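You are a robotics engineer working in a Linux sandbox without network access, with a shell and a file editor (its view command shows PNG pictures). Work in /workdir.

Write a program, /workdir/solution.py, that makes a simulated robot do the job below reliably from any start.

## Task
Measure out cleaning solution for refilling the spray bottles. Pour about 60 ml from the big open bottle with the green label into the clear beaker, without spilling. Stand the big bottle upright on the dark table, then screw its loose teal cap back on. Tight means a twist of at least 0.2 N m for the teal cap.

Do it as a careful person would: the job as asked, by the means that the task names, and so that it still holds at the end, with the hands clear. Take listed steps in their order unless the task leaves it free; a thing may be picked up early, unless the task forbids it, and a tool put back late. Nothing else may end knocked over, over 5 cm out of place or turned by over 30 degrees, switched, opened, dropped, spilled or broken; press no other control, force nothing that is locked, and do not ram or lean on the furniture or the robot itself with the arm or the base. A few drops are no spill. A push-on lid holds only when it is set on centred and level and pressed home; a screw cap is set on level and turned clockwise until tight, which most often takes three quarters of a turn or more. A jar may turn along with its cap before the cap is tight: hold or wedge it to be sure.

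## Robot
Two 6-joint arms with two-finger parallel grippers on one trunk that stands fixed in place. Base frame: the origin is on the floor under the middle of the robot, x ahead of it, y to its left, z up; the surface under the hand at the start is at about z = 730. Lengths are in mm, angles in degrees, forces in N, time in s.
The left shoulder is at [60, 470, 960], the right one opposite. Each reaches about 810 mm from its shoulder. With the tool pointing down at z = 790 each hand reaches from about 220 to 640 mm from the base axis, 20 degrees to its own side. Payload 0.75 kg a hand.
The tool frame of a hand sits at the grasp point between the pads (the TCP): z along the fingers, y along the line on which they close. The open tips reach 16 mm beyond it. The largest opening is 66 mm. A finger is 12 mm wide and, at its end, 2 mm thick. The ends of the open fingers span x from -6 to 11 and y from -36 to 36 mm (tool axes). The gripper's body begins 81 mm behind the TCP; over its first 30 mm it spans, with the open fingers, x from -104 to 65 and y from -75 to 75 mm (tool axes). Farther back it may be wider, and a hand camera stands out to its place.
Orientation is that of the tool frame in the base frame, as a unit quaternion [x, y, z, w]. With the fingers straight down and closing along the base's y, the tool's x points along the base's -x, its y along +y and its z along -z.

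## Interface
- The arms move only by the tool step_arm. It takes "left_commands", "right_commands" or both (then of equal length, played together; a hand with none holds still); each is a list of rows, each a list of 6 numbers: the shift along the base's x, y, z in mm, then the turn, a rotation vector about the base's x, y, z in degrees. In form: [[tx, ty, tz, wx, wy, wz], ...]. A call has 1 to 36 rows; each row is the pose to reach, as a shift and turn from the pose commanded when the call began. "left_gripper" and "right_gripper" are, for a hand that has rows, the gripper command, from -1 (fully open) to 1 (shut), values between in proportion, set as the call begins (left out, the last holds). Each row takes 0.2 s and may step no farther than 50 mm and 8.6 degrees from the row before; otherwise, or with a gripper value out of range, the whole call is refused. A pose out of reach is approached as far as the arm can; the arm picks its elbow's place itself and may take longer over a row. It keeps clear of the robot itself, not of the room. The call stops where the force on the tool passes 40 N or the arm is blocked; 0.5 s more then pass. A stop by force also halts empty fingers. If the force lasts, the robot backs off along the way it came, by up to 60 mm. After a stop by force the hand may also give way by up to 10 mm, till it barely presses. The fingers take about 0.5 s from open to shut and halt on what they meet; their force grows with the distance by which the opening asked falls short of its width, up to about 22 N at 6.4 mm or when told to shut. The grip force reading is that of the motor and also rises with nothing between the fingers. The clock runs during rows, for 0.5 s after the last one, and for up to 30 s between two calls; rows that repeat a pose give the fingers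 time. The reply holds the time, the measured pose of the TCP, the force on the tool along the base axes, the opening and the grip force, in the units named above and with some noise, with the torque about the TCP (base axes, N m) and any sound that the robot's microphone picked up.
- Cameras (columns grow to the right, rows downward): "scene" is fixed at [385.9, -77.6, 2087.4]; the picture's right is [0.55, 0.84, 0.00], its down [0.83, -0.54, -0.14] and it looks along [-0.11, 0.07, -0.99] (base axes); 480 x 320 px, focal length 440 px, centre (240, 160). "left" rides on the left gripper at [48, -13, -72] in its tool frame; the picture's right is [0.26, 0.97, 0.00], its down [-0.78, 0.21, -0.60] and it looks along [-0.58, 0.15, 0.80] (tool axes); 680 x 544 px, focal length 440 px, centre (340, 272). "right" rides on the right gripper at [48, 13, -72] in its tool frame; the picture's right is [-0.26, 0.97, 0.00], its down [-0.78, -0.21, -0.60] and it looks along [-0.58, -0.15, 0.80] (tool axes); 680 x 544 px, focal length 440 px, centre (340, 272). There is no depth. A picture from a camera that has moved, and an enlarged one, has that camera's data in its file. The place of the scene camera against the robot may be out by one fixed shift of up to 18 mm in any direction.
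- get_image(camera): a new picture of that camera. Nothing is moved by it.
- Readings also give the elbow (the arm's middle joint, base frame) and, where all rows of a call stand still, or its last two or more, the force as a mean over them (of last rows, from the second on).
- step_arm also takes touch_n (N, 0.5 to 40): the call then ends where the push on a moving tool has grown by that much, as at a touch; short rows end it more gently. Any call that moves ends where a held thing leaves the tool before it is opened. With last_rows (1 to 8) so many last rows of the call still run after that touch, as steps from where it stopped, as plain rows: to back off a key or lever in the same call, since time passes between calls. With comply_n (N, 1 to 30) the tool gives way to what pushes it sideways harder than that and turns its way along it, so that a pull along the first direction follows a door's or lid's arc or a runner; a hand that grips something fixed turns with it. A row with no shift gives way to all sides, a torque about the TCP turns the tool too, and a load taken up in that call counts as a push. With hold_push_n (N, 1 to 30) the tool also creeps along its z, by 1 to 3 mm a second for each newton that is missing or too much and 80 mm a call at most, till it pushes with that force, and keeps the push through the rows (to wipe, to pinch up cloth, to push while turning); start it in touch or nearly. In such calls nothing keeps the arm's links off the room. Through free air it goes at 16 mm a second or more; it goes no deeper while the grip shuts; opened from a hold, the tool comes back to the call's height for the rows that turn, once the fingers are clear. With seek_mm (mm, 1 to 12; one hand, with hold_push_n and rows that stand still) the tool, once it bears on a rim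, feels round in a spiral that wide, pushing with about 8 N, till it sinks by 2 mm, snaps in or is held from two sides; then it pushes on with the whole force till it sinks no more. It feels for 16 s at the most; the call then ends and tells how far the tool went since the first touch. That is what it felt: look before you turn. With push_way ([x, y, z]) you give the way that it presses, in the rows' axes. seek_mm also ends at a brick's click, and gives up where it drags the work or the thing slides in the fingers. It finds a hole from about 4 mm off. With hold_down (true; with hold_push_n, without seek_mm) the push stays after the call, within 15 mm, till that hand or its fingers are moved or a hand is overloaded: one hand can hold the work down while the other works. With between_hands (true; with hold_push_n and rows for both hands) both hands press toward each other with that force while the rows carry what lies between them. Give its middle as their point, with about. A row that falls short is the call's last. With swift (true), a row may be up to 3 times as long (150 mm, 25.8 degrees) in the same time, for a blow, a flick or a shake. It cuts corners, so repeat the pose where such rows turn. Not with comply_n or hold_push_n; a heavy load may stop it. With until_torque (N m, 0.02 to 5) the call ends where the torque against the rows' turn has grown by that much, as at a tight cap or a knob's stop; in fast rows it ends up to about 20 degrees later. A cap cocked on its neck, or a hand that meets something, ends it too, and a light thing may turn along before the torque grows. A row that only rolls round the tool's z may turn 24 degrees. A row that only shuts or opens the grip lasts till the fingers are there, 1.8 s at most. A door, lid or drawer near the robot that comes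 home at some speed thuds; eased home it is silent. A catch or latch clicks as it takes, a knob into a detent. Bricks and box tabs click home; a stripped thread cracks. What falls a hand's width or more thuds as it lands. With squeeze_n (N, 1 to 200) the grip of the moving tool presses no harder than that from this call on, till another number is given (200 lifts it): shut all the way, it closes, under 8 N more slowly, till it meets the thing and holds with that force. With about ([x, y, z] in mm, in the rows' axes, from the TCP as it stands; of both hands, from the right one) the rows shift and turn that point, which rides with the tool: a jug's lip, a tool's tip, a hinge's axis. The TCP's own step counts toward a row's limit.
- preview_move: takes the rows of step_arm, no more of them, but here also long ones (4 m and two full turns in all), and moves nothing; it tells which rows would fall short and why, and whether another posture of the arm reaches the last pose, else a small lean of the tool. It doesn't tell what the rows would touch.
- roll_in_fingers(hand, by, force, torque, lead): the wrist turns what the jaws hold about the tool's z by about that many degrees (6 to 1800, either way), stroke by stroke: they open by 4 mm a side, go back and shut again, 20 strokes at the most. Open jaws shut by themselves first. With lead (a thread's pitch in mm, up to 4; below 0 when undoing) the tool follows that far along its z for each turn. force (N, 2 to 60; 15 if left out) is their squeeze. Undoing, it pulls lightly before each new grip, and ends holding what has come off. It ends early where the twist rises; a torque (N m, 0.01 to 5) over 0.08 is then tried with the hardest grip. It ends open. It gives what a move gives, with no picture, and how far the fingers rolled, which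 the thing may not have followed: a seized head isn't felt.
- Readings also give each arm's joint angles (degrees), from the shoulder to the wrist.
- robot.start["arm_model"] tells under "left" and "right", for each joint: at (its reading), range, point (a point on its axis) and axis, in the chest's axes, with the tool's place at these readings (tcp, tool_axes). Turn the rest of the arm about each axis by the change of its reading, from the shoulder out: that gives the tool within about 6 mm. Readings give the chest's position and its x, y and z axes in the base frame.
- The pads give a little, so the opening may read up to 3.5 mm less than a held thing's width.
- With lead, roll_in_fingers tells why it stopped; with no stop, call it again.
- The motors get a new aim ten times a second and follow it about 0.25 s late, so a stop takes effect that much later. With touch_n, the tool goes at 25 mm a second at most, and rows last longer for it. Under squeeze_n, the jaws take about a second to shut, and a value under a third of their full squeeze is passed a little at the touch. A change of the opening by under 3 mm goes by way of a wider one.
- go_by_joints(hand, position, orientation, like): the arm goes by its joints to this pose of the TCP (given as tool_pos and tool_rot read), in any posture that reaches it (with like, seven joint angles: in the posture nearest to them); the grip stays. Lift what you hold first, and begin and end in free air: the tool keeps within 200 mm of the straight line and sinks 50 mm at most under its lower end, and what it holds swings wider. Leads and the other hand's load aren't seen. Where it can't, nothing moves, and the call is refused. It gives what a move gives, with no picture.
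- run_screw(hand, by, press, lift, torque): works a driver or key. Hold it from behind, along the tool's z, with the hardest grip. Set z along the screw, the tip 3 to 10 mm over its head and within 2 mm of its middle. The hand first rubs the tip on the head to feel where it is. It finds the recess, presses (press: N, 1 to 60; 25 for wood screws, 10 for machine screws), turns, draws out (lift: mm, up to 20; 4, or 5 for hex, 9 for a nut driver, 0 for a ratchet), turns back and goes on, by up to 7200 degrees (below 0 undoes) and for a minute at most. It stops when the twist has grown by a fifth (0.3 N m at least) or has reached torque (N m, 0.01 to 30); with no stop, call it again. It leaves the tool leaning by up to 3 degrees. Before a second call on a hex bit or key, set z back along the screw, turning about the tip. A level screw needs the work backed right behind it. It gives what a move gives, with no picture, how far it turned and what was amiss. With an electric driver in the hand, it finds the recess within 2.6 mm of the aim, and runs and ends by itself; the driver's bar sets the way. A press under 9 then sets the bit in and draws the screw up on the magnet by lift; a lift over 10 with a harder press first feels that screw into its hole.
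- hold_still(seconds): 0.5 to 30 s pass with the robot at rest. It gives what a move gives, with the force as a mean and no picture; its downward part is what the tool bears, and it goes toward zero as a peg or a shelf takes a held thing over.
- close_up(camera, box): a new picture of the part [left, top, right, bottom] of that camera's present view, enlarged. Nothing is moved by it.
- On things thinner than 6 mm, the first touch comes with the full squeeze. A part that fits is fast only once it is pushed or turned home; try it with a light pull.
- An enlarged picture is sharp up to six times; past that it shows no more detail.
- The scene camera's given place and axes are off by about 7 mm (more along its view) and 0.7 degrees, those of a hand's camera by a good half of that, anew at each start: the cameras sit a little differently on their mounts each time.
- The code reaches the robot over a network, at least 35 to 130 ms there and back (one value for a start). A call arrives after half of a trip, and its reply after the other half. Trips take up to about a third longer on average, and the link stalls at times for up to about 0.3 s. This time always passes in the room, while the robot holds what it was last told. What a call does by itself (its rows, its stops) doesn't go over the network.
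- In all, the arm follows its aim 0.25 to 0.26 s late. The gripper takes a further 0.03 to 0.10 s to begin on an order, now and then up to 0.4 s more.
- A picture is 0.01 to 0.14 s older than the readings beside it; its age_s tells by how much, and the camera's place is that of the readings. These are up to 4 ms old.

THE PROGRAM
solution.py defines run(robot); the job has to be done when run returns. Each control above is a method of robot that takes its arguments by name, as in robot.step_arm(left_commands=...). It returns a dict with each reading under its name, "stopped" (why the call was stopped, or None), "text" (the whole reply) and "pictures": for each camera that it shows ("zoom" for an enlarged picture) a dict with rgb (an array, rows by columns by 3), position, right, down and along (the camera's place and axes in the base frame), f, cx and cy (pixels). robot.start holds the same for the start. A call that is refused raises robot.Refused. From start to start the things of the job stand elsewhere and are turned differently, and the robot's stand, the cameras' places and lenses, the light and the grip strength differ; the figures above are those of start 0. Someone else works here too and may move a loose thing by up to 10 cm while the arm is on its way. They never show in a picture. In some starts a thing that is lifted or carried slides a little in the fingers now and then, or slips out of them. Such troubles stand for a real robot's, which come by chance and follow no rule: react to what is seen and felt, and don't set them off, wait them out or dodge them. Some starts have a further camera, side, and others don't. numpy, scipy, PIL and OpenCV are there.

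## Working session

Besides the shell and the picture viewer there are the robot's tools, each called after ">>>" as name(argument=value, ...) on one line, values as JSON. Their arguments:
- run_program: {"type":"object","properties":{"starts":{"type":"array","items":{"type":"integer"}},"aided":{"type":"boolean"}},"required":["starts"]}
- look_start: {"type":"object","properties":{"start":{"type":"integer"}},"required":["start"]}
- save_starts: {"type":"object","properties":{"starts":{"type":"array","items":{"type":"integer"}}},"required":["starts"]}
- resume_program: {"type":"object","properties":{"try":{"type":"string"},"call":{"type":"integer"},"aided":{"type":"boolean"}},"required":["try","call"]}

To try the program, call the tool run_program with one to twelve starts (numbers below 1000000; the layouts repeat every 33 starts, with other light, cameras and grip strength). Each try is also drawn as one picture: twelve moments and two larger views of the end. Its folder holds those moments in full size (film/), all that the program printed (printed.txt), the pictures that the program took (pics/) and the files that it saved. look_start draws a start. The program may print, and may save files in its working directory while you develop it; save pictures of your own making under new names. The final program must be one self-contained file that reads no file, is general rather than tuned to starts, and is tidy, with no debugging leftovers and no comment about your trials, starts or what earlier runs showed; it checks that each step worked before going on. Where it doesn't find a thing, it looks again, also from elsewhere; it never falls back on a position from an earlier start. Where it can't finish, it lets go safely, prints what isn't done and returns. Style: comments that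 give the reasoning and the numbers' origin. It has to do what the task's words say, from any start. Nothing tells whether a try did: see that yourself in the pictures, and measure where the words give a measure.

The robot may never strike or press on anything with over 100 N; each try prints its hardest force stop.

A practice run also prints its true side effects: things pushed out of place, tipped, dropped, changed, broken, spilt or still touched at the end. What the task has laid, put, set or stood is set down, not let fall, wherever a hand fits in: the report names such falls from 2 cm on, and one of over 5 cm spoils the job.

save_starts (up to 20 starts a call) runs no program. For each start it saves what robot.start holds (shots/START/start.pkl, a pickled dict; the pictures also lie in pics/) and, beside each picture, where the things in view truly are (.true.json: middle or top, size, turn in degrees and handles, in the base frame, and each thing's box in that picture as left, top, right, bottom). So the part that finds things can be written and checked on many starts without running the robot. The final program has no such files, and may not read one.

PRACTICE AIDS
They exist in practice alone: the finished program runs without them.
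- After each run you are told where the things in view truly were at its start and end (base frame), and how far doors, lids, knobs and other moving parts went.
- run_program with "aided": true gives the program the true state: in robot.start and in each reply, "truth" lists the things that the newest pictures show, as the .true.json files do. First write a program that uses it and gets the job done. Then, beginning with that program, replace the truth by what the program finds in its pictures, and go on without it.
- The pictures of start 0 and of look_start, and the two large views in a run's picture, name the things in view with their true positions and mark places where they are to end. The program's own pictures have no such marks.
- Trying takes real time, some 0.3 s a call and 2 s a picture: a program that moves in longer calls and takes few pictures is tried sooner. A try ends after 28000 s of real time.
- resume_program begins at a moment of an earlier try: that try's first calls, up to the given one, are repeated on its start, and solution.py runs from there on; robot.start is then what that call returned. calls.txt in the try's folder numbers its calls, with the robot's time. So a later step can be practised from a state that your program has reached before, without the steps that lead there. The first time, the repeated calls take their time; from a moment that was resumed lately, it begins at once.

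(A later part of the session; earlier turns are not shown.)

```bash
cd /workdir && cat src/60_table.py src/70_grasps.py
```

```text
# ---------------------------------------------------------------- the table and the room on it

TALL, LOW = 125.0, 35.0        # what is taken for the height of other things: spray bottles, and flat things
NEEDED, AMPLE = 8.0, 30.0      # room (mm): the least that covers the errors, and more than which is no better
SURE = 0.3                     # of a thing's outline, edges bear out 0.5 or more if it is there, else 0.3 at most


class Table:
    """Where the things of the job stand, and what else is in the way."""

    def __init__(self, body, survey):
        self.body = body
        self.places, self.doubts, self.tab = {}, {}, 0.0
        allowed, own = IN_REACH, np.zeros(PLAN_SHAPE, bool)
        # The least scores lie midway between those of the thing itself and of anything else.
        for shape, find, least in ((BOTTLE, survey.bottle, 0.55), (CAP, survey.cap, 0.45), (BEAKER, survey.beaker, 0.35)):
            place, score = find(allowed)
            if score < least:
                raise Failure("the %s wasn't found" % shape.name)
            self.places[shape] = place
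            allowed = allowed & ~near(place, shape.radius + 10)
            own |= near(place, shape.radius + 18)
        top, occupied, tall = survey.ground()
        self.to_edge = distances(~top)
        self.clutter = [(TALL, distances(tall & ~own)), (LOW, distances(occupied & top & ~own))]
        self.check(self.places, 10)
        self.find_tab()

    def clearance(self, points, radii=0.0, without=()):
        """The least gap between some balls and the robot's plate or what stands on the table."""
        heights = points[:, 2] - TABLE_Z
        gaps = [np.maximum(points[:, 0] - PLATE_X, points[:, 2] - PLATE_TOP)]
        gaps += [np.maximum(sample(plan, plan_pixels(points)), heights - top) for top, plan in self.clutter]
        for shape, place in self.places.items():
            if shape not in without:
                radius = shape.radius + self.doubts.get(shape, 0)
                gaps.append(np.maximum(np.linalg.norm((points - place)[:, :2], axis=1) - radius, heights - shape.height))
        return (np.min(gaps, 0) - radii).min()

    def rooms(self, arm, poses, posture, without=(), load=None, other=None):
        """The room of an arm, step by step on the straight lines through these poses. The load is
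        given as points in the tool frame, the other arm as balls."""
        angles = posture
        for position, axes in poses[:1] + [pose for ends in zip(poses, poses[1:]) for pose in line(*ends, 40, 20)]:
            before, angles = angles, arm.solve(position, axes, angles)
            if angles is None or (before is not posture and np.abs(angles - before).max() > 90):
                yield -np.inf
                return
            points, radii = arm.solid(angles)
            yield min(arm.ease(angles), self.clearance(points, radii, without))
            yield 2.5 * (points[len(FINGER_ENDS):, 2].min() - TABLE_Z)       # heights are known best
            if load is not None:
                yield self.clearance(position + load @ axes.T, 0, without)
            if other is not None:
                yield (cdist(points, other[0]) - radii[:, None] - other[1]).min() - 15       # both may be off

    def standing_room(self, shape):
        """The room round a thing at its place, from the table's edge too."""
        edge = sample(self.to_edge, plan_pixels(self.places[shape])[None])[0] - shape.radius
        return min(edge, self.clearance(self.places[shape] + shape.mesh(), 0, [shape]))

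    def imagine(self, shape, place):
        """The table as it would be with this thing at that place."""
        table = copy(self)
        table.places = {**self.places, shape: place}
        return table

    def locate(self, shape, views, foot, reach, part=None):
        """A thing's foot, by its outline or a part of that in these views."""
        found, support = fit_outline(views, part or shape, foot, reach)
        note("locate", shape.name, len(self.body.robot.log) - 1, found - foot, support)
        if support < SURE:
            self.doubts[shape] = 100.0             # as far as someone may have moved it
            raise Failure("the %s isn't where it was" % shape.name)
        return found

    def scene_view(self, point, radius):
        """The scene camera's close-up, with what the arms hide marked."""
        view = self.body.look(point, radius)
        mask = np.zeros(view.hidden.shape, np.uint8)
        for arm in self.body.arms.values():
            points, radii = arm.solid(arm.angles())
            sizes = (radii + 16) * view.f / ((points - view.position) @ view.axes[2])
            for pixel, size in zip(view.project(points), sizes):
                cv2.circle(mask, (int(pixel[0]), int(pixel[1])), int(size), 1, -1)
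        view.hidden = mask > 0
        return view

    def check(self, shapes, reach=8):
        """See from above that these things are still at their places, unless an arm hides them."""
        for shape in shapes:
            foot = self.places[shape]
            view = self.scene_view(foot + UP * shape.height / 2, shape.radius + shape.height / 4 + reach)
            note("seen", shape.name, view.shows(view.project(shape.outline(view, foot, np.eye(3))[0])).mean())
            if view.shows(view.project(shape.outline(view, foot, np.eye(3))[0])).mean() > 0.4:
                self.places[shape] = self.locate(shape, [view], foot, (reach, reach, 0))

    def check_standing(self):
        """Check all things that no hand holds, and that aren't known to have gone."""
        held = [arm.grasp.shape for arm in self.body.arms.values() if arm.grasp]
        self.check([shape for shape in self.places if shape not in held and shape not in self.doubts])

    def find_tab(self):
        self.tab = tab_bearing(self.scene_view(self.places[CAP] + 12 * UP, 25), self.places[CAP])


def distances(mask):
    """For each spot of the plan, the distance to the mask in mm."""
    return np.minimum(cv2.distanceTransform((~mask).view(np.uint8), cv2.DIST_L2, 5) * PLAN_MM, 1000)


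def choose(options, rooms):
    """Of the options (cost, choice), the choice whose least room less its cost is greatest, and that
    room; no choice if none has the room needed."""
    best, best_room, best_score = None, -np.inf, -np.inf
    for cost, choice in sorted(options, key=lambda option: option[0]):
        least, needed = AMPLE, max(NEEDED, best_score + cost + 2)
        if least < needed:
            break
        for room in rooms(choice):
            least = min(least, room)
            if least < needed:
                break
        else:
            best, best_room, best_score = choice, least, least - cost
    return best, best_room


# ---------------------------------------------------------------- taking things and putting them down

class Grasp:
    """A way for an arm to hold a thing. Its poses are given for the place of the thing's foot."""

    def __init__(self, arm, shape, axes):
        self.arm, self.shape, self.axes = arm, shape, axes

    def turned(self, degrees):
        """The same hold on the thing, turned with it about the vertical."""
        return type(self)(self.arm, self.shape, turn(UP * degrees) @ self.axes)

    def load(self):
        """The thing as points in the tool frame."""
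        return (self.shape.mesh() - self.pose(np.zeros(3))[0]) @ self.axes

    def solid(self, table):
        return self.arm.solid(self.arm.solve(*self.pose(table.places[self.shape]), self.posture))

    def way(self, table, start, end):
        """Poses up, across and down with the thing: as low as there is room, in case it slips. The
        greater heights clear the spray bottles and the big bottle."""
        options = []
        for lift in (20, 55, 145, 180):
            z = max(self.pose(above(end[0], lift))[0][2], start[0][2], end[0][2])
            options.append((lift / 15, [start] + [(np.append(p[:2], z), axes) for p, axes in (start, end)] + [end]))
        return choose(options, lambda way: table.rooms(self.arm, way, self.posture, [self.shape], self.load()))

    def plan_setting(self, table, start, then):
        """The turned hold in which the thing is brought from a pose to its place on the table then."""
        foot = then.places[self.shape]
        swing = bearing(foot - self.arm.shoulder) - bearing(start[0] - self.arm.shoulder)

        def rooms(grasp):
            yield from grasp.rooms(then)
            yield grasp.way(table, start, grasp.pose(foot))[1]

        return choose([(abs(off) / 10, self.turned(swing + off)) for off in range(-90, 91, 15)], rooms)

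    def close(self):
        self.arm.grasp = self
        self.arm.set_grip(1)
        note("close", self.shape.name, self.arm.read("width"))
        self.check_hold()

    def holds(self):
        return self.widths[0] < self.arm.read("width") < self.widths[1]

    def check_hold(self):
        if not self.holds():
            raise Failure("the %s hand has no hold of the %s" % (self.arm.hand, self.shape.name))

    def carry(self, table, end):
        """Carry the thing to a pose, stopping on the way to see that the other things have stayed put."""
        way, _ = self.way(table, self.arm.pose(), end)
        if way is None:
            raise Failure("there is no free way for the %s" % self.shape.name)
        for pose in way[1:]:
            if np.linalg.norm(pose[0] - self.arm.pose()[0]) > 5:
                table.check_standing()
                self.arm.move(*pose, step=15)          # 75 mm a second: the liquid hardly sloshes
                self.check_hold()

    def put(self, table, foot):
        """Set the thing down and let go once the table bears it."""
        self.carry(table, self.pose(foot + 18 * UP))
        position = self.pose(foot)[0]
        if not self.arm.press(position, position[2] - 15, 6):
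            raise Failure("the %s found no footing" % self.shape.name)
        note("put", self.arm.pose()[0] - position)
        table.places[self.shape] = foot
        self.release()
        table.check([self.shape], 20)

    def release(self):
        self.arm.relax()
        self.arm.set_grip(-1)
        self.arm.grasp = None
        withdraw(self.arm)


def withdraw(arm):
    """Take the open hand straight up and out of the way; a steep one goes back along its fingers."""
    position, axes = arm.pose()
    out = -axes[:, 2] if axes[2, 2] < -0.75 else UP
    height = position[2] - TABLE_Z
    if height < 200:
        arm.shift(out / out[2] * (200 - height), step=12)
    if height < 250:
        arm.shift(60 * UP + 30 * heading(bearing(arm.shoulder - position)))
    park(arm)


class SideGrasp(Grasp):
    """The bottle held by its body, the fingers nearly level. They come down on either side of it:
    their gap is 66 mm at the tips but 71 mm farther back, and the bottle is 64 mm wide."""

    posture, widths = SIDEWAYS, (53, 63)           # the opening reads 58 to 60 on the bottle
    # At this height and pitch the camera clears the table by 12 mm, and the stalk stays under a
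    # hand that turns the cap.
    HEIGHT, PITCH = 78.0, 8.0
    DEPTH = 8.0                # the bottle's axis lies this far behind the TCP, mid-way along the pads
    # The looks on the way: distance back, height, and how far off the bottle may then be. The camera
    # looks upward, so it must be this low; the first look is from beyond where the bottle could be moved to.
    LOOKS = [(140, 172, 15), (60, 160, 6), (0, 145, 4)]

    def pose(self, foot, back=0.0, height=HEIGHT):
        return foot + height * UP + (self.DEPTH - back) * heading(bearing(self.axes[:, 2])), self.axes

    def hover(self, foot):
        return self.pose(foot, self.LOOKS[0][0], 280)

    def rooms(self, table):
        foot = table.places[BOTTLE]
        for way in ([self.pose(foot), self.pose(foot, 0, 220)],
                    [self.hover(foot)] + [self.pose(foot, *look[:2]) for look in self.LOOKS]):
            yield from table.rooms(self.arm, way, SIDEWAYS, [BOTTLE])

    @classmethod
    def options(cls, arm, foot):
        """Straight from the shoulder is best, since the wrist then needn't bend sideways."""
        return [(abs(off) / 4, cls(arm, BOTTLE, tool_axes(bearing(foot - arm.shoulder) + off, cls.PITCH)))
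                for off in range(-60, 61, 10)]

    @classmethod
    def plan(cls, table, arms):
        options = [option for arm in arms for option in cls.options(arm, table.places[BOTTLE])]
        return choose(options, lambda grasp: grasp.rooms(table))

    def take(self, table):
        arm, foot = self.arm, table.places[BOTTLE]
        arm.jump(*self.hover(foot), SIDEWAYS)
        for back, height, reach in self.LOOKS:
            table.check([shape for shape in table.places if shape is not BOTTLE or back > 100])
            arm.move(*self.pose(foot, back, height))
            foot = table.locate(BOTTLE, [arm.look()], foot, (reach,) * 3)
        arm.move(*self.pose(foot, 0, 135), step=5)     # the fingers are still beside the narrower shoulder
        arm.centre(self.pose(foot, 0, arm.pose()[0][2] - foot[2])[0])
        note("over", (self.pose(foot, 0, 135)[0] - arm.pose()[0]) @ self.axes)
        arm.move(self.pose(foot)[0] - self.axes[:, 1] * ((self.pose(foot)[0] - arm.pose()[0]) @ self.axes[:, 1]), step=7)
        note("down", (self.pose(foot)[0] - arm.pose()[0]) @ self.axes)
        if np.linalg.norm(arm.pose()[0] - self.pose(foot)[0]) > 8:
            raise Failure("the fingers didn't get down round the bottle")
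        self.close()


class Pinch(Grasp):
    """The cap, or the bottle by its neck, held from above between the fingertips."""

    posture, widths = OVERHAND, (17, 30)           # the neck is 23 mm wide, the cap 26
    POINT = np.array([1.0, 0, 10])                 # the middle of the pads' ends, in the tool frame
    HEIGHTS = {CAP: 11.0, BOTTLE: 149.0}           # the cap's ribbed skirt; the neck
    LOOKS = [(90, 12), (45, 5), (22, 3)]           # distance back, and how far off the thing may then be
    LEANS = (0, -12, 12, -24, 24, -36, 36)

    def pose(self, foot, back=0.0):
        return foot + self.HEIGHTS[self.shape] * UP - self.axes @ (self.POINT + [0, 0, back]), self.axes

    def hover(self, foot):
        """With the tips well over the tallest thing, the bottle."""
        return self.pose(foot, max(110, (TABLE_Z + 200 - self.pose(foot)[0][2]) / -self.axes[2, 2]))

    def rooms(self, table, other=None):
        foot = table.places[self.shape]
        return table.rooms(self.arm, [self.pose(foot), self.hover(foot)], OVERHAND, [self.shape], other=other)

    @classmethod
    def options(cls, table, arms, shape, leans=LEANS):
        """Upright is best. A finger on the cap's tab would lift its lid a little, the more so in screwing."""
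        options = []
        for yaw in range(0, 360, 15):
            on_tab = np.cos(np.radians(yaw + 90 - table.tab)) ** 2 * (shape is CAP)
            options += [(abs(lean) / 3 + 12 * on_tab, cls(arm, shape, tool_axes(yaw, 90 - lean)))
                        for arm in arms for lean in leans if on_tab < 0.45 or len(leans) > 1]
        return options

    @classmethod
    def plan(cls, table, arms, shape, leans=LEANS, other=None):
        return choose(cls.options(table, arms, shape, leans), lambda pinch: pinch.rooms(table, other))

    def take(self, table):
        arm, foot = self.arm, table.places[self.shape]
        arm.jump(*self.hover(foot), OVERHAND)
        table.check_standing()
        for back, reach in self.LOOKS:
            arm.move(*self.pose(foot, back), step=back / 5)
            foot = table.locate(self.shape, [arm.look()], foot, (reach, reach, 0))
        arm.move(*self.pose(foot), step=4)
        arm.centre(self.pose(foot)[0])
        note("down", (self.pose(foot)[0] - arm.pose()[0]) @ self.axes)
        if np.linalg.norm(arm.pose()[0] - self.pose(foot)[0]) > 6:
            raise Failure("the fingers didn't get down round the %s" % self.shape.name)
        self.close()


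def spots(x, y, reach):
    """Places on the table round an ideal one, each with its cost."""
    shifts = np.mgrid[-reach:reach + 1:25, -reach:reach + 1:25].reshape(2, -1).T
    return [(np.linalg.norm(shift) / 12, above(shift + [x, y], 0)) for shift in shifts if np.linalg.norm(shift) <= reach]


def plan_spot(table, grasp, start, options, rooms):
    """Of these spots, the best to which the thing can be brought from a pose and at which the table
    then has the given rooms; and the hold in which it arrives."""
    def all_rooms(spot):
        then = table.imagine(grasp.shape, spot)
        yield then.standing_room(grasp.shape) - 5
        yield from rooms(then)
        yield grasp.plan_setting(table, start, then)[1]

    spot, _ = choose(options, all_rooms)
    return None if spot is None else (grasp.plan_setting(table, start, table.imagine(grasp.shape, spot))[0], spot)
```

```bash
cd /workdir && cat src/85_cap.py src/90_job.py dev/rec.py dev/full.py dev/lg.py dev/build.py
```

```text
# ---------------------------------------------------------------- capping

NECK_GAP = 50.0                # a held cap this far over the neck leaves the camera a view of it
# Measured: a centred cap sinks 8.6 mm over the neck before the thread, whose pitch is 3 mm, takes it.
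SINK, THREAD_PITCH = 8.6, 3.0
ROLL_LIMIT = 168.0             # of the last joint, with some degrees to spare
# 0.2 N m are asked for. The twist grows by 0.015 N m a degree once the cap is home, and the
# fingers slip at about 0.5.
TIGHT_NM = 0.34


def capping_rooms(table, turner):
    """For one hand to turn the cap on the bottle's neck, and the other to hold the bottle."""
    for gap in (NECK_GAP, -12):
        pose = Pinch(turner, CAP, tool_axes(0, 90)).pose(table.places[BOTTLE] + (BOTTLE.height + gap) * UP)
        yield from table.rooms(turner, [pose], OVERHAND, [BOTTLE, CAP])
    yield SideGrasp.plan(table, [turner.other])[1]


def upright(arm):
    """The tool's axes turned straight down."""
    return tool_axes(bearing(arm.pose()[1][:, 1]) - 90, 90)


def cap_in_hand(arm):
    """The held cap's foot in the tool frame."""
    position, axes = arm.pose()
    expected = Pinch.POINT + [0, 0, Pinch.HEIGHTS[CAP]]
    foot, support = fit_outline([arm.look()], CAP, position + axes @ expected, (6, 2, 6), axes * [-1, 1, -1])
    note("held", len(arm.body.robot.log) - 1, (foot - position) @ axes - expected, support)
    if support < SURE:
        raise Failure("the cap doesn't sit level in the fingers")
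    return (foot - position) @ axes


def bring_cap(table, pinch):
    """Bring the held cap over the neck, with the wrist wound back for screwing. Returns the neck's top,
    seen from two opposite sides, which cancels the errors of the hand's camera."""
    arm, foot = pinch.arm, table.places[BOTTLE]
    arm.move(*pinch.hover(table.places[CAP]), step=15)
    pinch.check_hold()
    arm.roll(-arm.rolled())
    arm.move(*Pinch(arm, CAP, upright(arm)).pose(foot + (BOTTLE.height + NECK_GAP) * UP))
    views = []
    for rolled in (10, -ROLL_LIMIT):
        arm.roll(rolled - arm.rolled(), hold=1)
        pinch.check_hold()
        views.append(arm.look(foot + 150 * UP, 26))
        views[-1].hidden |= widen(teal(log_colours(views[-1])), 6)
    return table.locate(BOTTLE, views, foot, (9, 9, 6), NECK) + BOTTLE.height * UP


def seat_cap(pinch, neck):
    """Lower the cap till it has sunk over the neck. It slides in from 2 mm off; if it stays on the
    rim, it is lifted and tried a little to the side."""
    arm = pinch.arm
    for aside in [np.zeros(3)] + [2 * heading(yaw) for yaw in range(0, 360, 90)]:
        held, axes = cap_in_hand(arm), upright(arm)
        on_rim = neck + aside - axes @ held
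        arm.move(on_rim + 14 * UP, axes, step=8)
        arm.move(on_rim + 4 * UP, axes, step=3)
        arm.centre(on_rim)
        note("over neck", on_rim - arm.pose()[0])
        arm.press(on_rim, on_rim[2] - SINK - 8, 6)
        note("pressed", arm.pose()[0] - on_rim)
        pinch.check_hold()
        if on_rim[2] - arm.pose()[0][2] > SINK / 2:
            return
        arm.move(on_rim + 25 * UP, axes, step=5)
    raise Failure("the cap doesn't go over the neck")


def screw_cap(pinch):
    """Turn clockwise till the twist has grown enough over that of the free thread."""
    arm, twists, turned = pinch.arm, [], 0.0
    position = arm.pose()[0]
    while turned < 1000:
        # Light pressure starts the thread, and the hand follows it down.
        arm.follow([(position - (2 + THREAD_PITCH * turned / 360) * UP, upright(arm))], free=False)
        for _ in range(6):
            free = np.median(twists[:12]) if len(twists) > 3 else 0.1
            step = 5 if twists and twists[-1] > free + 0.06 else 15
            if arm.rolled() + step > ROLL_LIMIT:
                # Half a turn back, the fingers again miss the tab and the hinge.
                arm.relax()
                arm.set_grip(-0.3)
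                arm.roll(-180)
                pinch.close()
            arm.roll(step, step=8.1, hold=1)
            turned += step
            twists.append(np.array(arm.read("torque")) @ -arm.pose()[1][:, 2])
            note("turn", turned, twists[-1], arm.pose()[0] - position, arm.read("width"))
            pinch.check_hold()
            if twists[-1] > free + TIGHT_NM or (len(twists) > 8 and min(twists[-5:]) > free + 0.24):
                return turned
    raise Failure("the cap doesn't get tight")


# ---------------------------------------------------------------- the job

ATTEMPTS = 5


class Job:
    def __init__(self, robot):
        self.body = Body(robot)
        self.arms = list(self.body.arms.values())
        self.table = None
        self.calibrated = False
        self.volume, self.poured, self.seated, self.capped = 0.0, False, False, False
        self.first_shots = [(arm, arm.angles(), robot.start["pictures"][arm.hand]) for arm in self.arms]

    def survey(self, attempt):
        """Look the table over; each further attempt does so from somewhat other places."""
        aside = 30 * (attempt > 0) * heading(100 * attempt)
        lookouts = np.array(LOOKOUTS) + np.append(aside, [aside[1] / 2, 0])
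        for arm in self.arms:
            park(arm)
        tiles = scene_tiles(self.body)
        shots = [shot for arm in self.arms for shot in tour(arm, lookouts)]
        if not self.calibrated:
            shots = self.first_shots + shots
            calibrate(self.body, tiles, shots)
            self.calibrated = True
        views = [self.body.scene_view(tile) for tile in tiles] + [shot_view(*shot) for shot in shots]
        self.table = Table(self.body, Survey(views))
        note("places", *self.table.places.values(), "tab", self.table.tab)

    def plan_bottle_spot(self, grasp, start, rooms=lambda table: []):
        """Where to stand the bottle so that it can be capped, best by the hand on the cap's side."""
        table, cap = self.table, self.table.places[CAP]
        for turner in sorted(self.arms, key=lambda arm: np.linalg.norm(cap - arm.shoulder)):
            def all_rooms(then):
                yield from capping_rooms(then, turner)
                yield from rooms(then)
                pinches = sorted(Pinch.options(then, self.arms, CAP), key=lambda option: option[0])
                if not any(all(room > NEEDED for room in pinch.rooms(then)) for _, pinch in pinches):
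                    yield -np.inf

            # The turning hand has the shorter reach, and needs some 170 mm to fetch the cap with ease.
            options = [(cost + max(0, 170 - np.linalg.norm(spot - cap)) / 3, spot)
                       for cost, spot in spots(330, 70 * np.sign(turner.shoulder[1]), 175)]
            plan = plan_spot(table, grasp, start, options, all_rooms)
            if plan:
                return plan
        return None

    def move_bottle(self, rooms=lambda table: []):
        """Stand the bottle where both hands reach it; by its neck if there is no room beside it."""
        table = self.table
        for grasp, _ in (SideGrasp.plan(table, self.arms), Pinch.plan(table, self.arms, BOTTLE)):
            plan = grasp and self.plan_bottle_spot(grasp, grasp.pose(table.places[BOTTLE]), rooms)
            if plan:
                note("move bottle", type(grasp).__name__, grasp.arm.hand, plan[1])
                grasp.take(table)
                return plan[0].put(table, plan[1])
        raise Failure("the bottle can't be brought within reach")

    def plan_pour(self, table):
        """The grasp and the pour of the hand that has more room for them, and that room."""
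        plans = [(None, None, -np.inf)]
        for arm in self.arms:
            grasp, grasp_room = SideGrasp.plan(table, [arm])
            if grasp:
                pour, pour_room = Pour.plan(table, arm, grasp.pose(table.places[BOTTLE]))
                plans.append((grasp, pour, min(grasp_room, pour_room)))
        return max(plans, key=lambda plan: plan[2])

    def measure_out(self):
        table = self.table
        grasp, pour, room = self.plan_pour(table)
        if not pour:
            self.move_bottle(lambda then: [self.plan_pour(then)[2]])
            grasp, pour, room = self.plan_pour(table)
        setting = pour and self.plan_bottle_spot(pour.grasp, pour.pose(table.places[BEAKER]))
        if not setting:
            raise Failure("there is no room to pour and to stand the bottle")
        watcher, (hover, lookout) = grasp.arm.other, pour.plan_watch(table)[0]
        note("pour", grasp.arm.hand, pour.sense, room, "spot", setting[1])
        grasp.take(table)
        grasp.carry(table, pour.pose(table.places[BEAKER]))
        grasp.arm.relax()
        watcher.jump(*hover, OVERHAND)
        table.check_standing()
        watcher.move(*lookout)
        watcher.relax()
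        gauge = Gauge(table, watcher, self.volume)
        try:
            pour.tilt_to(pour.DRY_TILT, 4)
            pour.aim(table, gauge)
            pour.arm.relax()
            pour.run(gauge)
        finally:
            self.volume = max(self.volume, pour.volume)
        self.poured = self.volume > WANTED_ML - 8
        pour.tilt_to(0, 5)
        withdraw(watcher)
        setting[0].put(table, setting[1])
        if not self.poured:
            raise Failure("only %.0f ml came out" % self.volume)

    def plan_capping(self):
        """The hold on the bottle and, if there is one for the other hand, the upright pinch on the cap."""
        table, cap = self.table, self.table.places[CAP]
        turner, _ = choose([(np.linalg.norm(cap - arm.shoulder), arm) for arm in self.arms],
                           lambda arm: capping_rooms(table, arm))
        if turner is None:
            return None, None
        hold, _ = SideGrasp.plan(table, [turner.other])
        return hold, Pinch.plan(table, [turner], CAP, [0], hold.solid(table))[0]

    def move_cap(self, hold):
        """Lay the cap where the turning hand can take it upright, or else where that hand reaches it at all."""
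        table, turner, holder = self.table, hold.arm.other, hold.solid(self.table)
        goals = ((spots(350, 270 * np.sign(turner.shoulder[1]), 175), [0], holder), (spots(350, 0, 150), Pinch.LEANS, None))
        for options, leans, other in goals:
            for arm in (turner, turner.other):
                pinch, _ = Pinch.plan(table, [arm], CAP)
                plan = pinch and plan_spot(table, pinch, pinch.pose(table.places[CAP]), options,
                                           lambda then: [Pinch.plan(then, [turner], CAP, leans, other)[1]])
                if plan:
                    note("move cap", arm.hand, pinch.axes[:, 2], plan[1])
                    pinch.take(table)
                    plan[0].put(table, plan[1])
                    return table.find_tab()
        raise Failure("the cap can't be brought within reach")

    def close_bottle(self):
        table = self.table
        for _ in range(4):
            hold, pinch = self.plan_capping()
            if pinch:
                break
            self.move_cap(hold) if hold else self.move_bottle()
        else:
            raise Failure("there is no room to cap the bottle")
        note("cap", pinch.arm.hand, bearing(pinch.axes[:, 1]) - 90)
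        hold.take(table)
        hold.arm.relax()
        pinch.take(table)
        seat_cap(pinch, bring_cap(table, pinch))
        self.seated = True
        screw_cap(pinch)
        pinch.release()
        hold.release()
        table.places[CAP] = table.places[BOTTLE] + (BOTTLE.height - SINK - THREAD_PITCH) * UP
        table.check([BOTTLE, CAP])
        self.capped = True

    def put_away(self, grasp):
        """Set down what a hand holds, at a free place near where it came from, or else at that very place."""
        table, arm, home = self.table, grasp.arm, self.table.places[grasp.shape]
        if grasp.shape is CAP and grasp.axes[2, 2] < -0.99:
            arm.shift(max(0, TABLE_Z + 210 - arm.pose()[0][2]) * UP)
            arm.roll(-arm.rolled())
            grasp = Pinch(arm, CAP, upright(arm))
        plan = plan_spot(table, grasp, arm.pose(), spots(*home[:2], 250), lambda then: [])
        if plan is None:
            table.doubts = dict.fromkeys(table.doubts, 0.0)
        grasp, spot = plan or (grasp, home)
        grasp.put(table, spot)

    def clear_hand(self, arm):
        grasp = arm.grasp
        if grasp is None:
            return withdraw(arm)
        standing = arm.pose()[0][2] < grasp.pose(above((0, 0), 10))[0][2]
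        if standing or not grasp.holds() or (grasp.shape is CAP and self.seated):
            return grasp.release()
        self.put_away(grasp)

    def clear_hands(self):
        """After a mishap: the bottle upright first, then the other hand away, then the bottle down."""
        arms = sorted(self.arms, key=lambda arm: isinstance(arm.grasp, SideGrasp))
        if isinstance(arms[1].grasp, SideGrasp):
            persist(lambda: arms[1].roll(-roll_of(arms[1]), 6))
        for arm in arms:
            persist(lambda: self.clear_hand(arm))


def persist(step, tries=4):
    for _ in range(tries):
        try:
            return step()
        except Failure as failure:
            print("While clearing the hands:", failure)


def run(robot):
    job = Job(robot)
    KEEP["job"] = job
    for attempt in range(ATTEMPTS):
        try:
            job.survey(attempt)
            if not job.poured:
                job.measure_out()
            job.close_bottle()
            print("Done: %.0f ml are in the beaker, and the bottle stands capped." % job.volume)
            return
        except Failure as failure:
            print("Attempt %d: %s" % (attempt + 1, failure))
            note("FAILURE", len(robot.log) - 1, str(failure))
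            job.clear_hands()
    if not job.poured:
        print("Not done: the beaker holds about %.0f ml, not %.0f." % (job.volume, WANTED_ML))
    print("Not done: the cap isn't screwed on tight.")
# ---- development only
import pickle as _pk, traceback as _tb, os as _os, sys as _sys
np.set_printoptions(suppress=True,linewidth=200,precision=2)
class Rec:
    def __init__(s,r): s.r=r; s.start=r.start; s.Refused=r.Refused; s.log=[('start',{},r.start)]; s.base=0
    def __getattr__(s,n):
        f=getattr(s.r,n)
        def g(**k):
            o=f(**k); s.log.append((n,k,o)); return o
        return g
KEEP={}
_run=globals().get('run')
def run(robot):
    r=Rec(robot)
    try: go(r)
    except Exception: _tb.print_exc(file=_sys.stdout)
    finally:
        _pk.dump(r.log,open('log.pkl','wb')); _pk.dump(KEEP,open('keep.pkl','wb'))
def show(a,tag=''):
    p,R=a.pose(); print(tag,a.hand[0],'t',a.body.readings['time_s'],'#',len(a.body.robot.log)-1,p.round(1),'q',a.angles().round(0),'F',a.read('wrist_force'),'w',a.read('width'))
def truth(r,name):
    for n,k,o in r.log[::-1]:
        for t in o.get('truth',[]) or []:
            if t['name']==name: return t
def getcal(b): return (b.scene.position,b.scene.axes,[(a.offsets,a.camera_place,a.camera_axes,a.base_shift) for a in b.arms.values()])
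def setcal(b,x):
    b.scene.position,b.scene.axes,A=x
    for a,y in zip(b.arms.values(),A): a.offsets,a.camera_place,a.camera_axes,a.base_shift=y
def survey_cached(b):
    r=b.robot; key='/workdir/dev/cache4_%d_%d.pkl'%tuple(int(x*10) for x in r.start['pictures']['scene']['position'][:2])
    shots=[(a,a.angles(),r.start['pictures'][a.hand]) for a in b.arms.values()]
    for a in b.arms.values(): park(a)
    if _os.path.exists(key): c,T=_pk.load(open(key,'rb')); setcal(b,c)
    else:
        tiles=scene_tiles(b)
        shots+=[s for a in b.arms.values() for s in tour(a,LOOKOUTS)]
        calibrate(b,tiles,shots)
        S=Survey([b.scene_view(t) for t in tiles]+[shot_view(*x) for x in shots])
        B=S.bottle(IN_REACH)[0]; T=dict(bottle=B,cap=S.cap(IN_REACH&~near(B,40))[0],beaker=S.beaker(IN_REACH&~near(B,60))[0])
        _pk.dump((getcal(b),T),open(key,'wb'))
    KEEP['cal']=getcal(b); KEEP['start']=r.start
    return T
def checkpoint(b,name,**v):
    r=b.robot; n=r.base+len(r.log)-1; print('CHECKPOINT',name,'call',n)
    _pk.dump((r.start,getcal(b),[(a.command,a.lag_up,a.lag_down) for a in b.arms.values()],b.readings,n,v),open('/workdir/dev/ck_%s.pkl'%name,'wb'))
def resume(r,name):
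    st,c,A,rd,n,v=_pk.load(open('/workdir/dev/ck_%s.pkl'%name,'rb')); now=r.start; r.start=st; r.base=n
    b=Body(r); setcal(b,c); b.readings=rd; b.readings.update(now); KEEP['cal']=c; KEEP['start']=st; r.log[0]=('start',{},dict(b.readings))
    for a,x in zip(b.arms.values(),A): a.command,a.lag_up,a.lag_down=x
    return b,v
_NOTES=[]
def note(*v): _NOTES.append(' '.join(str(np.round(x,2)) if isinstance(x,(float,np.floating,np.ndarray)) else str(x) for x in v))
def go(r):
    try: _run(r)
    finally:
        open('notes.txt','w').write('\n'.join(_NOTES)+'\n')
        j=KEEP.pop('job'); KEEP['cal']=getcal(j.body); KEEP['start']=r.start
        if j.table: KEEP['table']=dict(places={s.name:p for s,p in j.table.places.items()},tab=j.table.tab,to_edge=j.table.to_edge.astype(np.float16),clutter=[(h,d.astype(np.float16)) for h,d in j.table.clutter])
        print('END t',j.body.readings['time_s'],'calls',len(r.log))
import pickle,sys,numpy as np,cv2,glob
from PIL import Image
from mont import mont
np.set_printoptions(suppress=True,linewidth=200,precision=2)
def load(run):
    d=glob.glob(f'/workdir/runs/{run}*')[0] if '/' not in run else run
    return pickle.load(open(d+'/log.pkl','rb'))
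def pics(L): return [(i,k.get('camera'),n,list(o['pictures'].values())[0]) for i,(n,k,o) in enumerate(L) if n in('get_image','close_up')]
def state(L,i):
    s={}
    for n,k,o in L[:i+1]: s.update(o)
    return s
def sheet(ims,cols,scale=1,out='/tmp/a.png'):
    o=[]
    for t,im in ims:
        im=np.ascontiguousarray(im).copy(); cv2.putText(im,str(t),(5,22),0,0.7,(255,255,0),2); o.append(im)
    Image.fromarray(mont(o,cols,scale)).save(out)
if __name__=='__main__':
    L=load(sys.argv[1]); P=pics(L)
    if len(sys.argv)==2: print(' '.join(f"{i}{c[0]}{'z' if n=='close_up' else ''}" for i,c,n,p in P))
    else:
        D={i:p for i,c,n,p in P}
        sheet([(i,D[int(i)]['rgb']) for i in sys.argv[4:]],int(sys.argv[2]),float(sys.argv[3]))
def restore(run):
    """log, body, view(i) with the calibration that the run kept"""
    import core
    d=glob.glob(f'/workdir/runs/{run}*')[0]; L=load(d); K=pickle.load(open(d+'/keep.pkl','rb'))
    class R: start=K.get('start',L[0][2])
    b=core.Body(R)
    b.scene.position,b.scene.axes,A=K['cal']
    for a,x in zip(b.arms.values(),A):
        a.offsets,a.camera_place,a.camera_axes=x[:3]
        if len(x)>3: a.base_shift=x[3]
    def view(i):
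        b.readings=state(L,i); n,k,o=L[i]; p=list(o['pictures'].values())[0]
        if k['camera']=='scene': return b.scene_view(p)
        a=b.arms[k['camera']]; v=a.view(p); v.hidden=core.finger_mask(a,p,a.read('width')); return v
    return L,b,view
def rings(v,c,prof,col=(255,0,0),im=None,n=48,A=None):
    im=np.ascontiguousarray(v.rgb).copy() if im is None else im
    a=np.linspace(0,2*np.pi,n,endpoint=False)
    for r,z in prof:
        for p in v.project(np.array([c[0],c[1],730+z])+r*np.stack([np.cos(a),np.sin(a),0*a],1)):
            if np.abs(p).max()<5000: cv2.circle(im,tuple(int(x) for x in np.round(p*8)),6,col,-1,cv2.LINE_AA,3)
    return im
def crop(im,u,h,s=1):
    u=np.int32(u); im=np.pad(im,((h,h),(h,h),(0,0))); u=np.clip(u,0,[im.shape[1]-2*h,im.shape[0]-2*h])
    return cv2.resize(im[u[1]:u[1]+2*h,u[0]:u[0]+2*h],None,fx=s,fy=s,interpolation=cv2.INTER_CUBIC)
def draw(v,shape,foot,axes=np.eye(3),im=None,col=(255,0,0)):
    im=np.ascontiguousarray(v.rgb).copy() if im is None else im
    for p in v.project(shape.outline(v,foot,axes,60)[0]):
        if np.abs(p).max()<5000: cv2.circle(im,tuple(int(x) for x in np.round(p*8)),7,col,-1,cv2.LINE_AA,3)
    return im
def commands(L,b,hand):
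    """per moving call: index, commanded angles, readings, friction torques"""
    import core
    from scipy.spatial.transform import Rotation
    a=b.arms[hand]; cmd=None; out=[]; st={}
    for i,(n,k,o) in enumerate(L):
        st.update(o); b.readings=st
        if n=='go_by_joints' and k['hand']==hand: cmd=np.array(k['like'])
        elif n=='step_arm' and hand+'_commands' in k and cmd is not None and not o['stopped']:
            for row in k[hand+'_commands'][:1]: p,A,_=a.forward(cmd)
            for row in k[hand+'_commands']: cmd=a.inverse(p+row[:3],core.turn(row[3:])@A,cmd)
        else: continue
        q=a.angles(); J=a.forward(q)[2]
        tau=np.degrees(J[:3]).T@np.array(a.read('wrist_force'))/1000+J[3:].T@np.array(a.read('torque'))
        out.append((i,cmd.copy(),q,tau,st['time_s']))
    return out
import glob,sys
src=''.join(open(f).read() for f in sorted(glob.glob('/workdir/src/*.py')))
open('/workdir/dev/core.py','w').write(src+'\ndef note(*v): pass\n')
if len(sys.argv)>1:
    src+='\n'+open('/workdir/dev/rec.py').read()+'\n'+open('/workdir/dev/'+sys.argv[1]).read()
open('/workdir/solution.py','w').write(src)
compile(src,'solution.py','exec')
```

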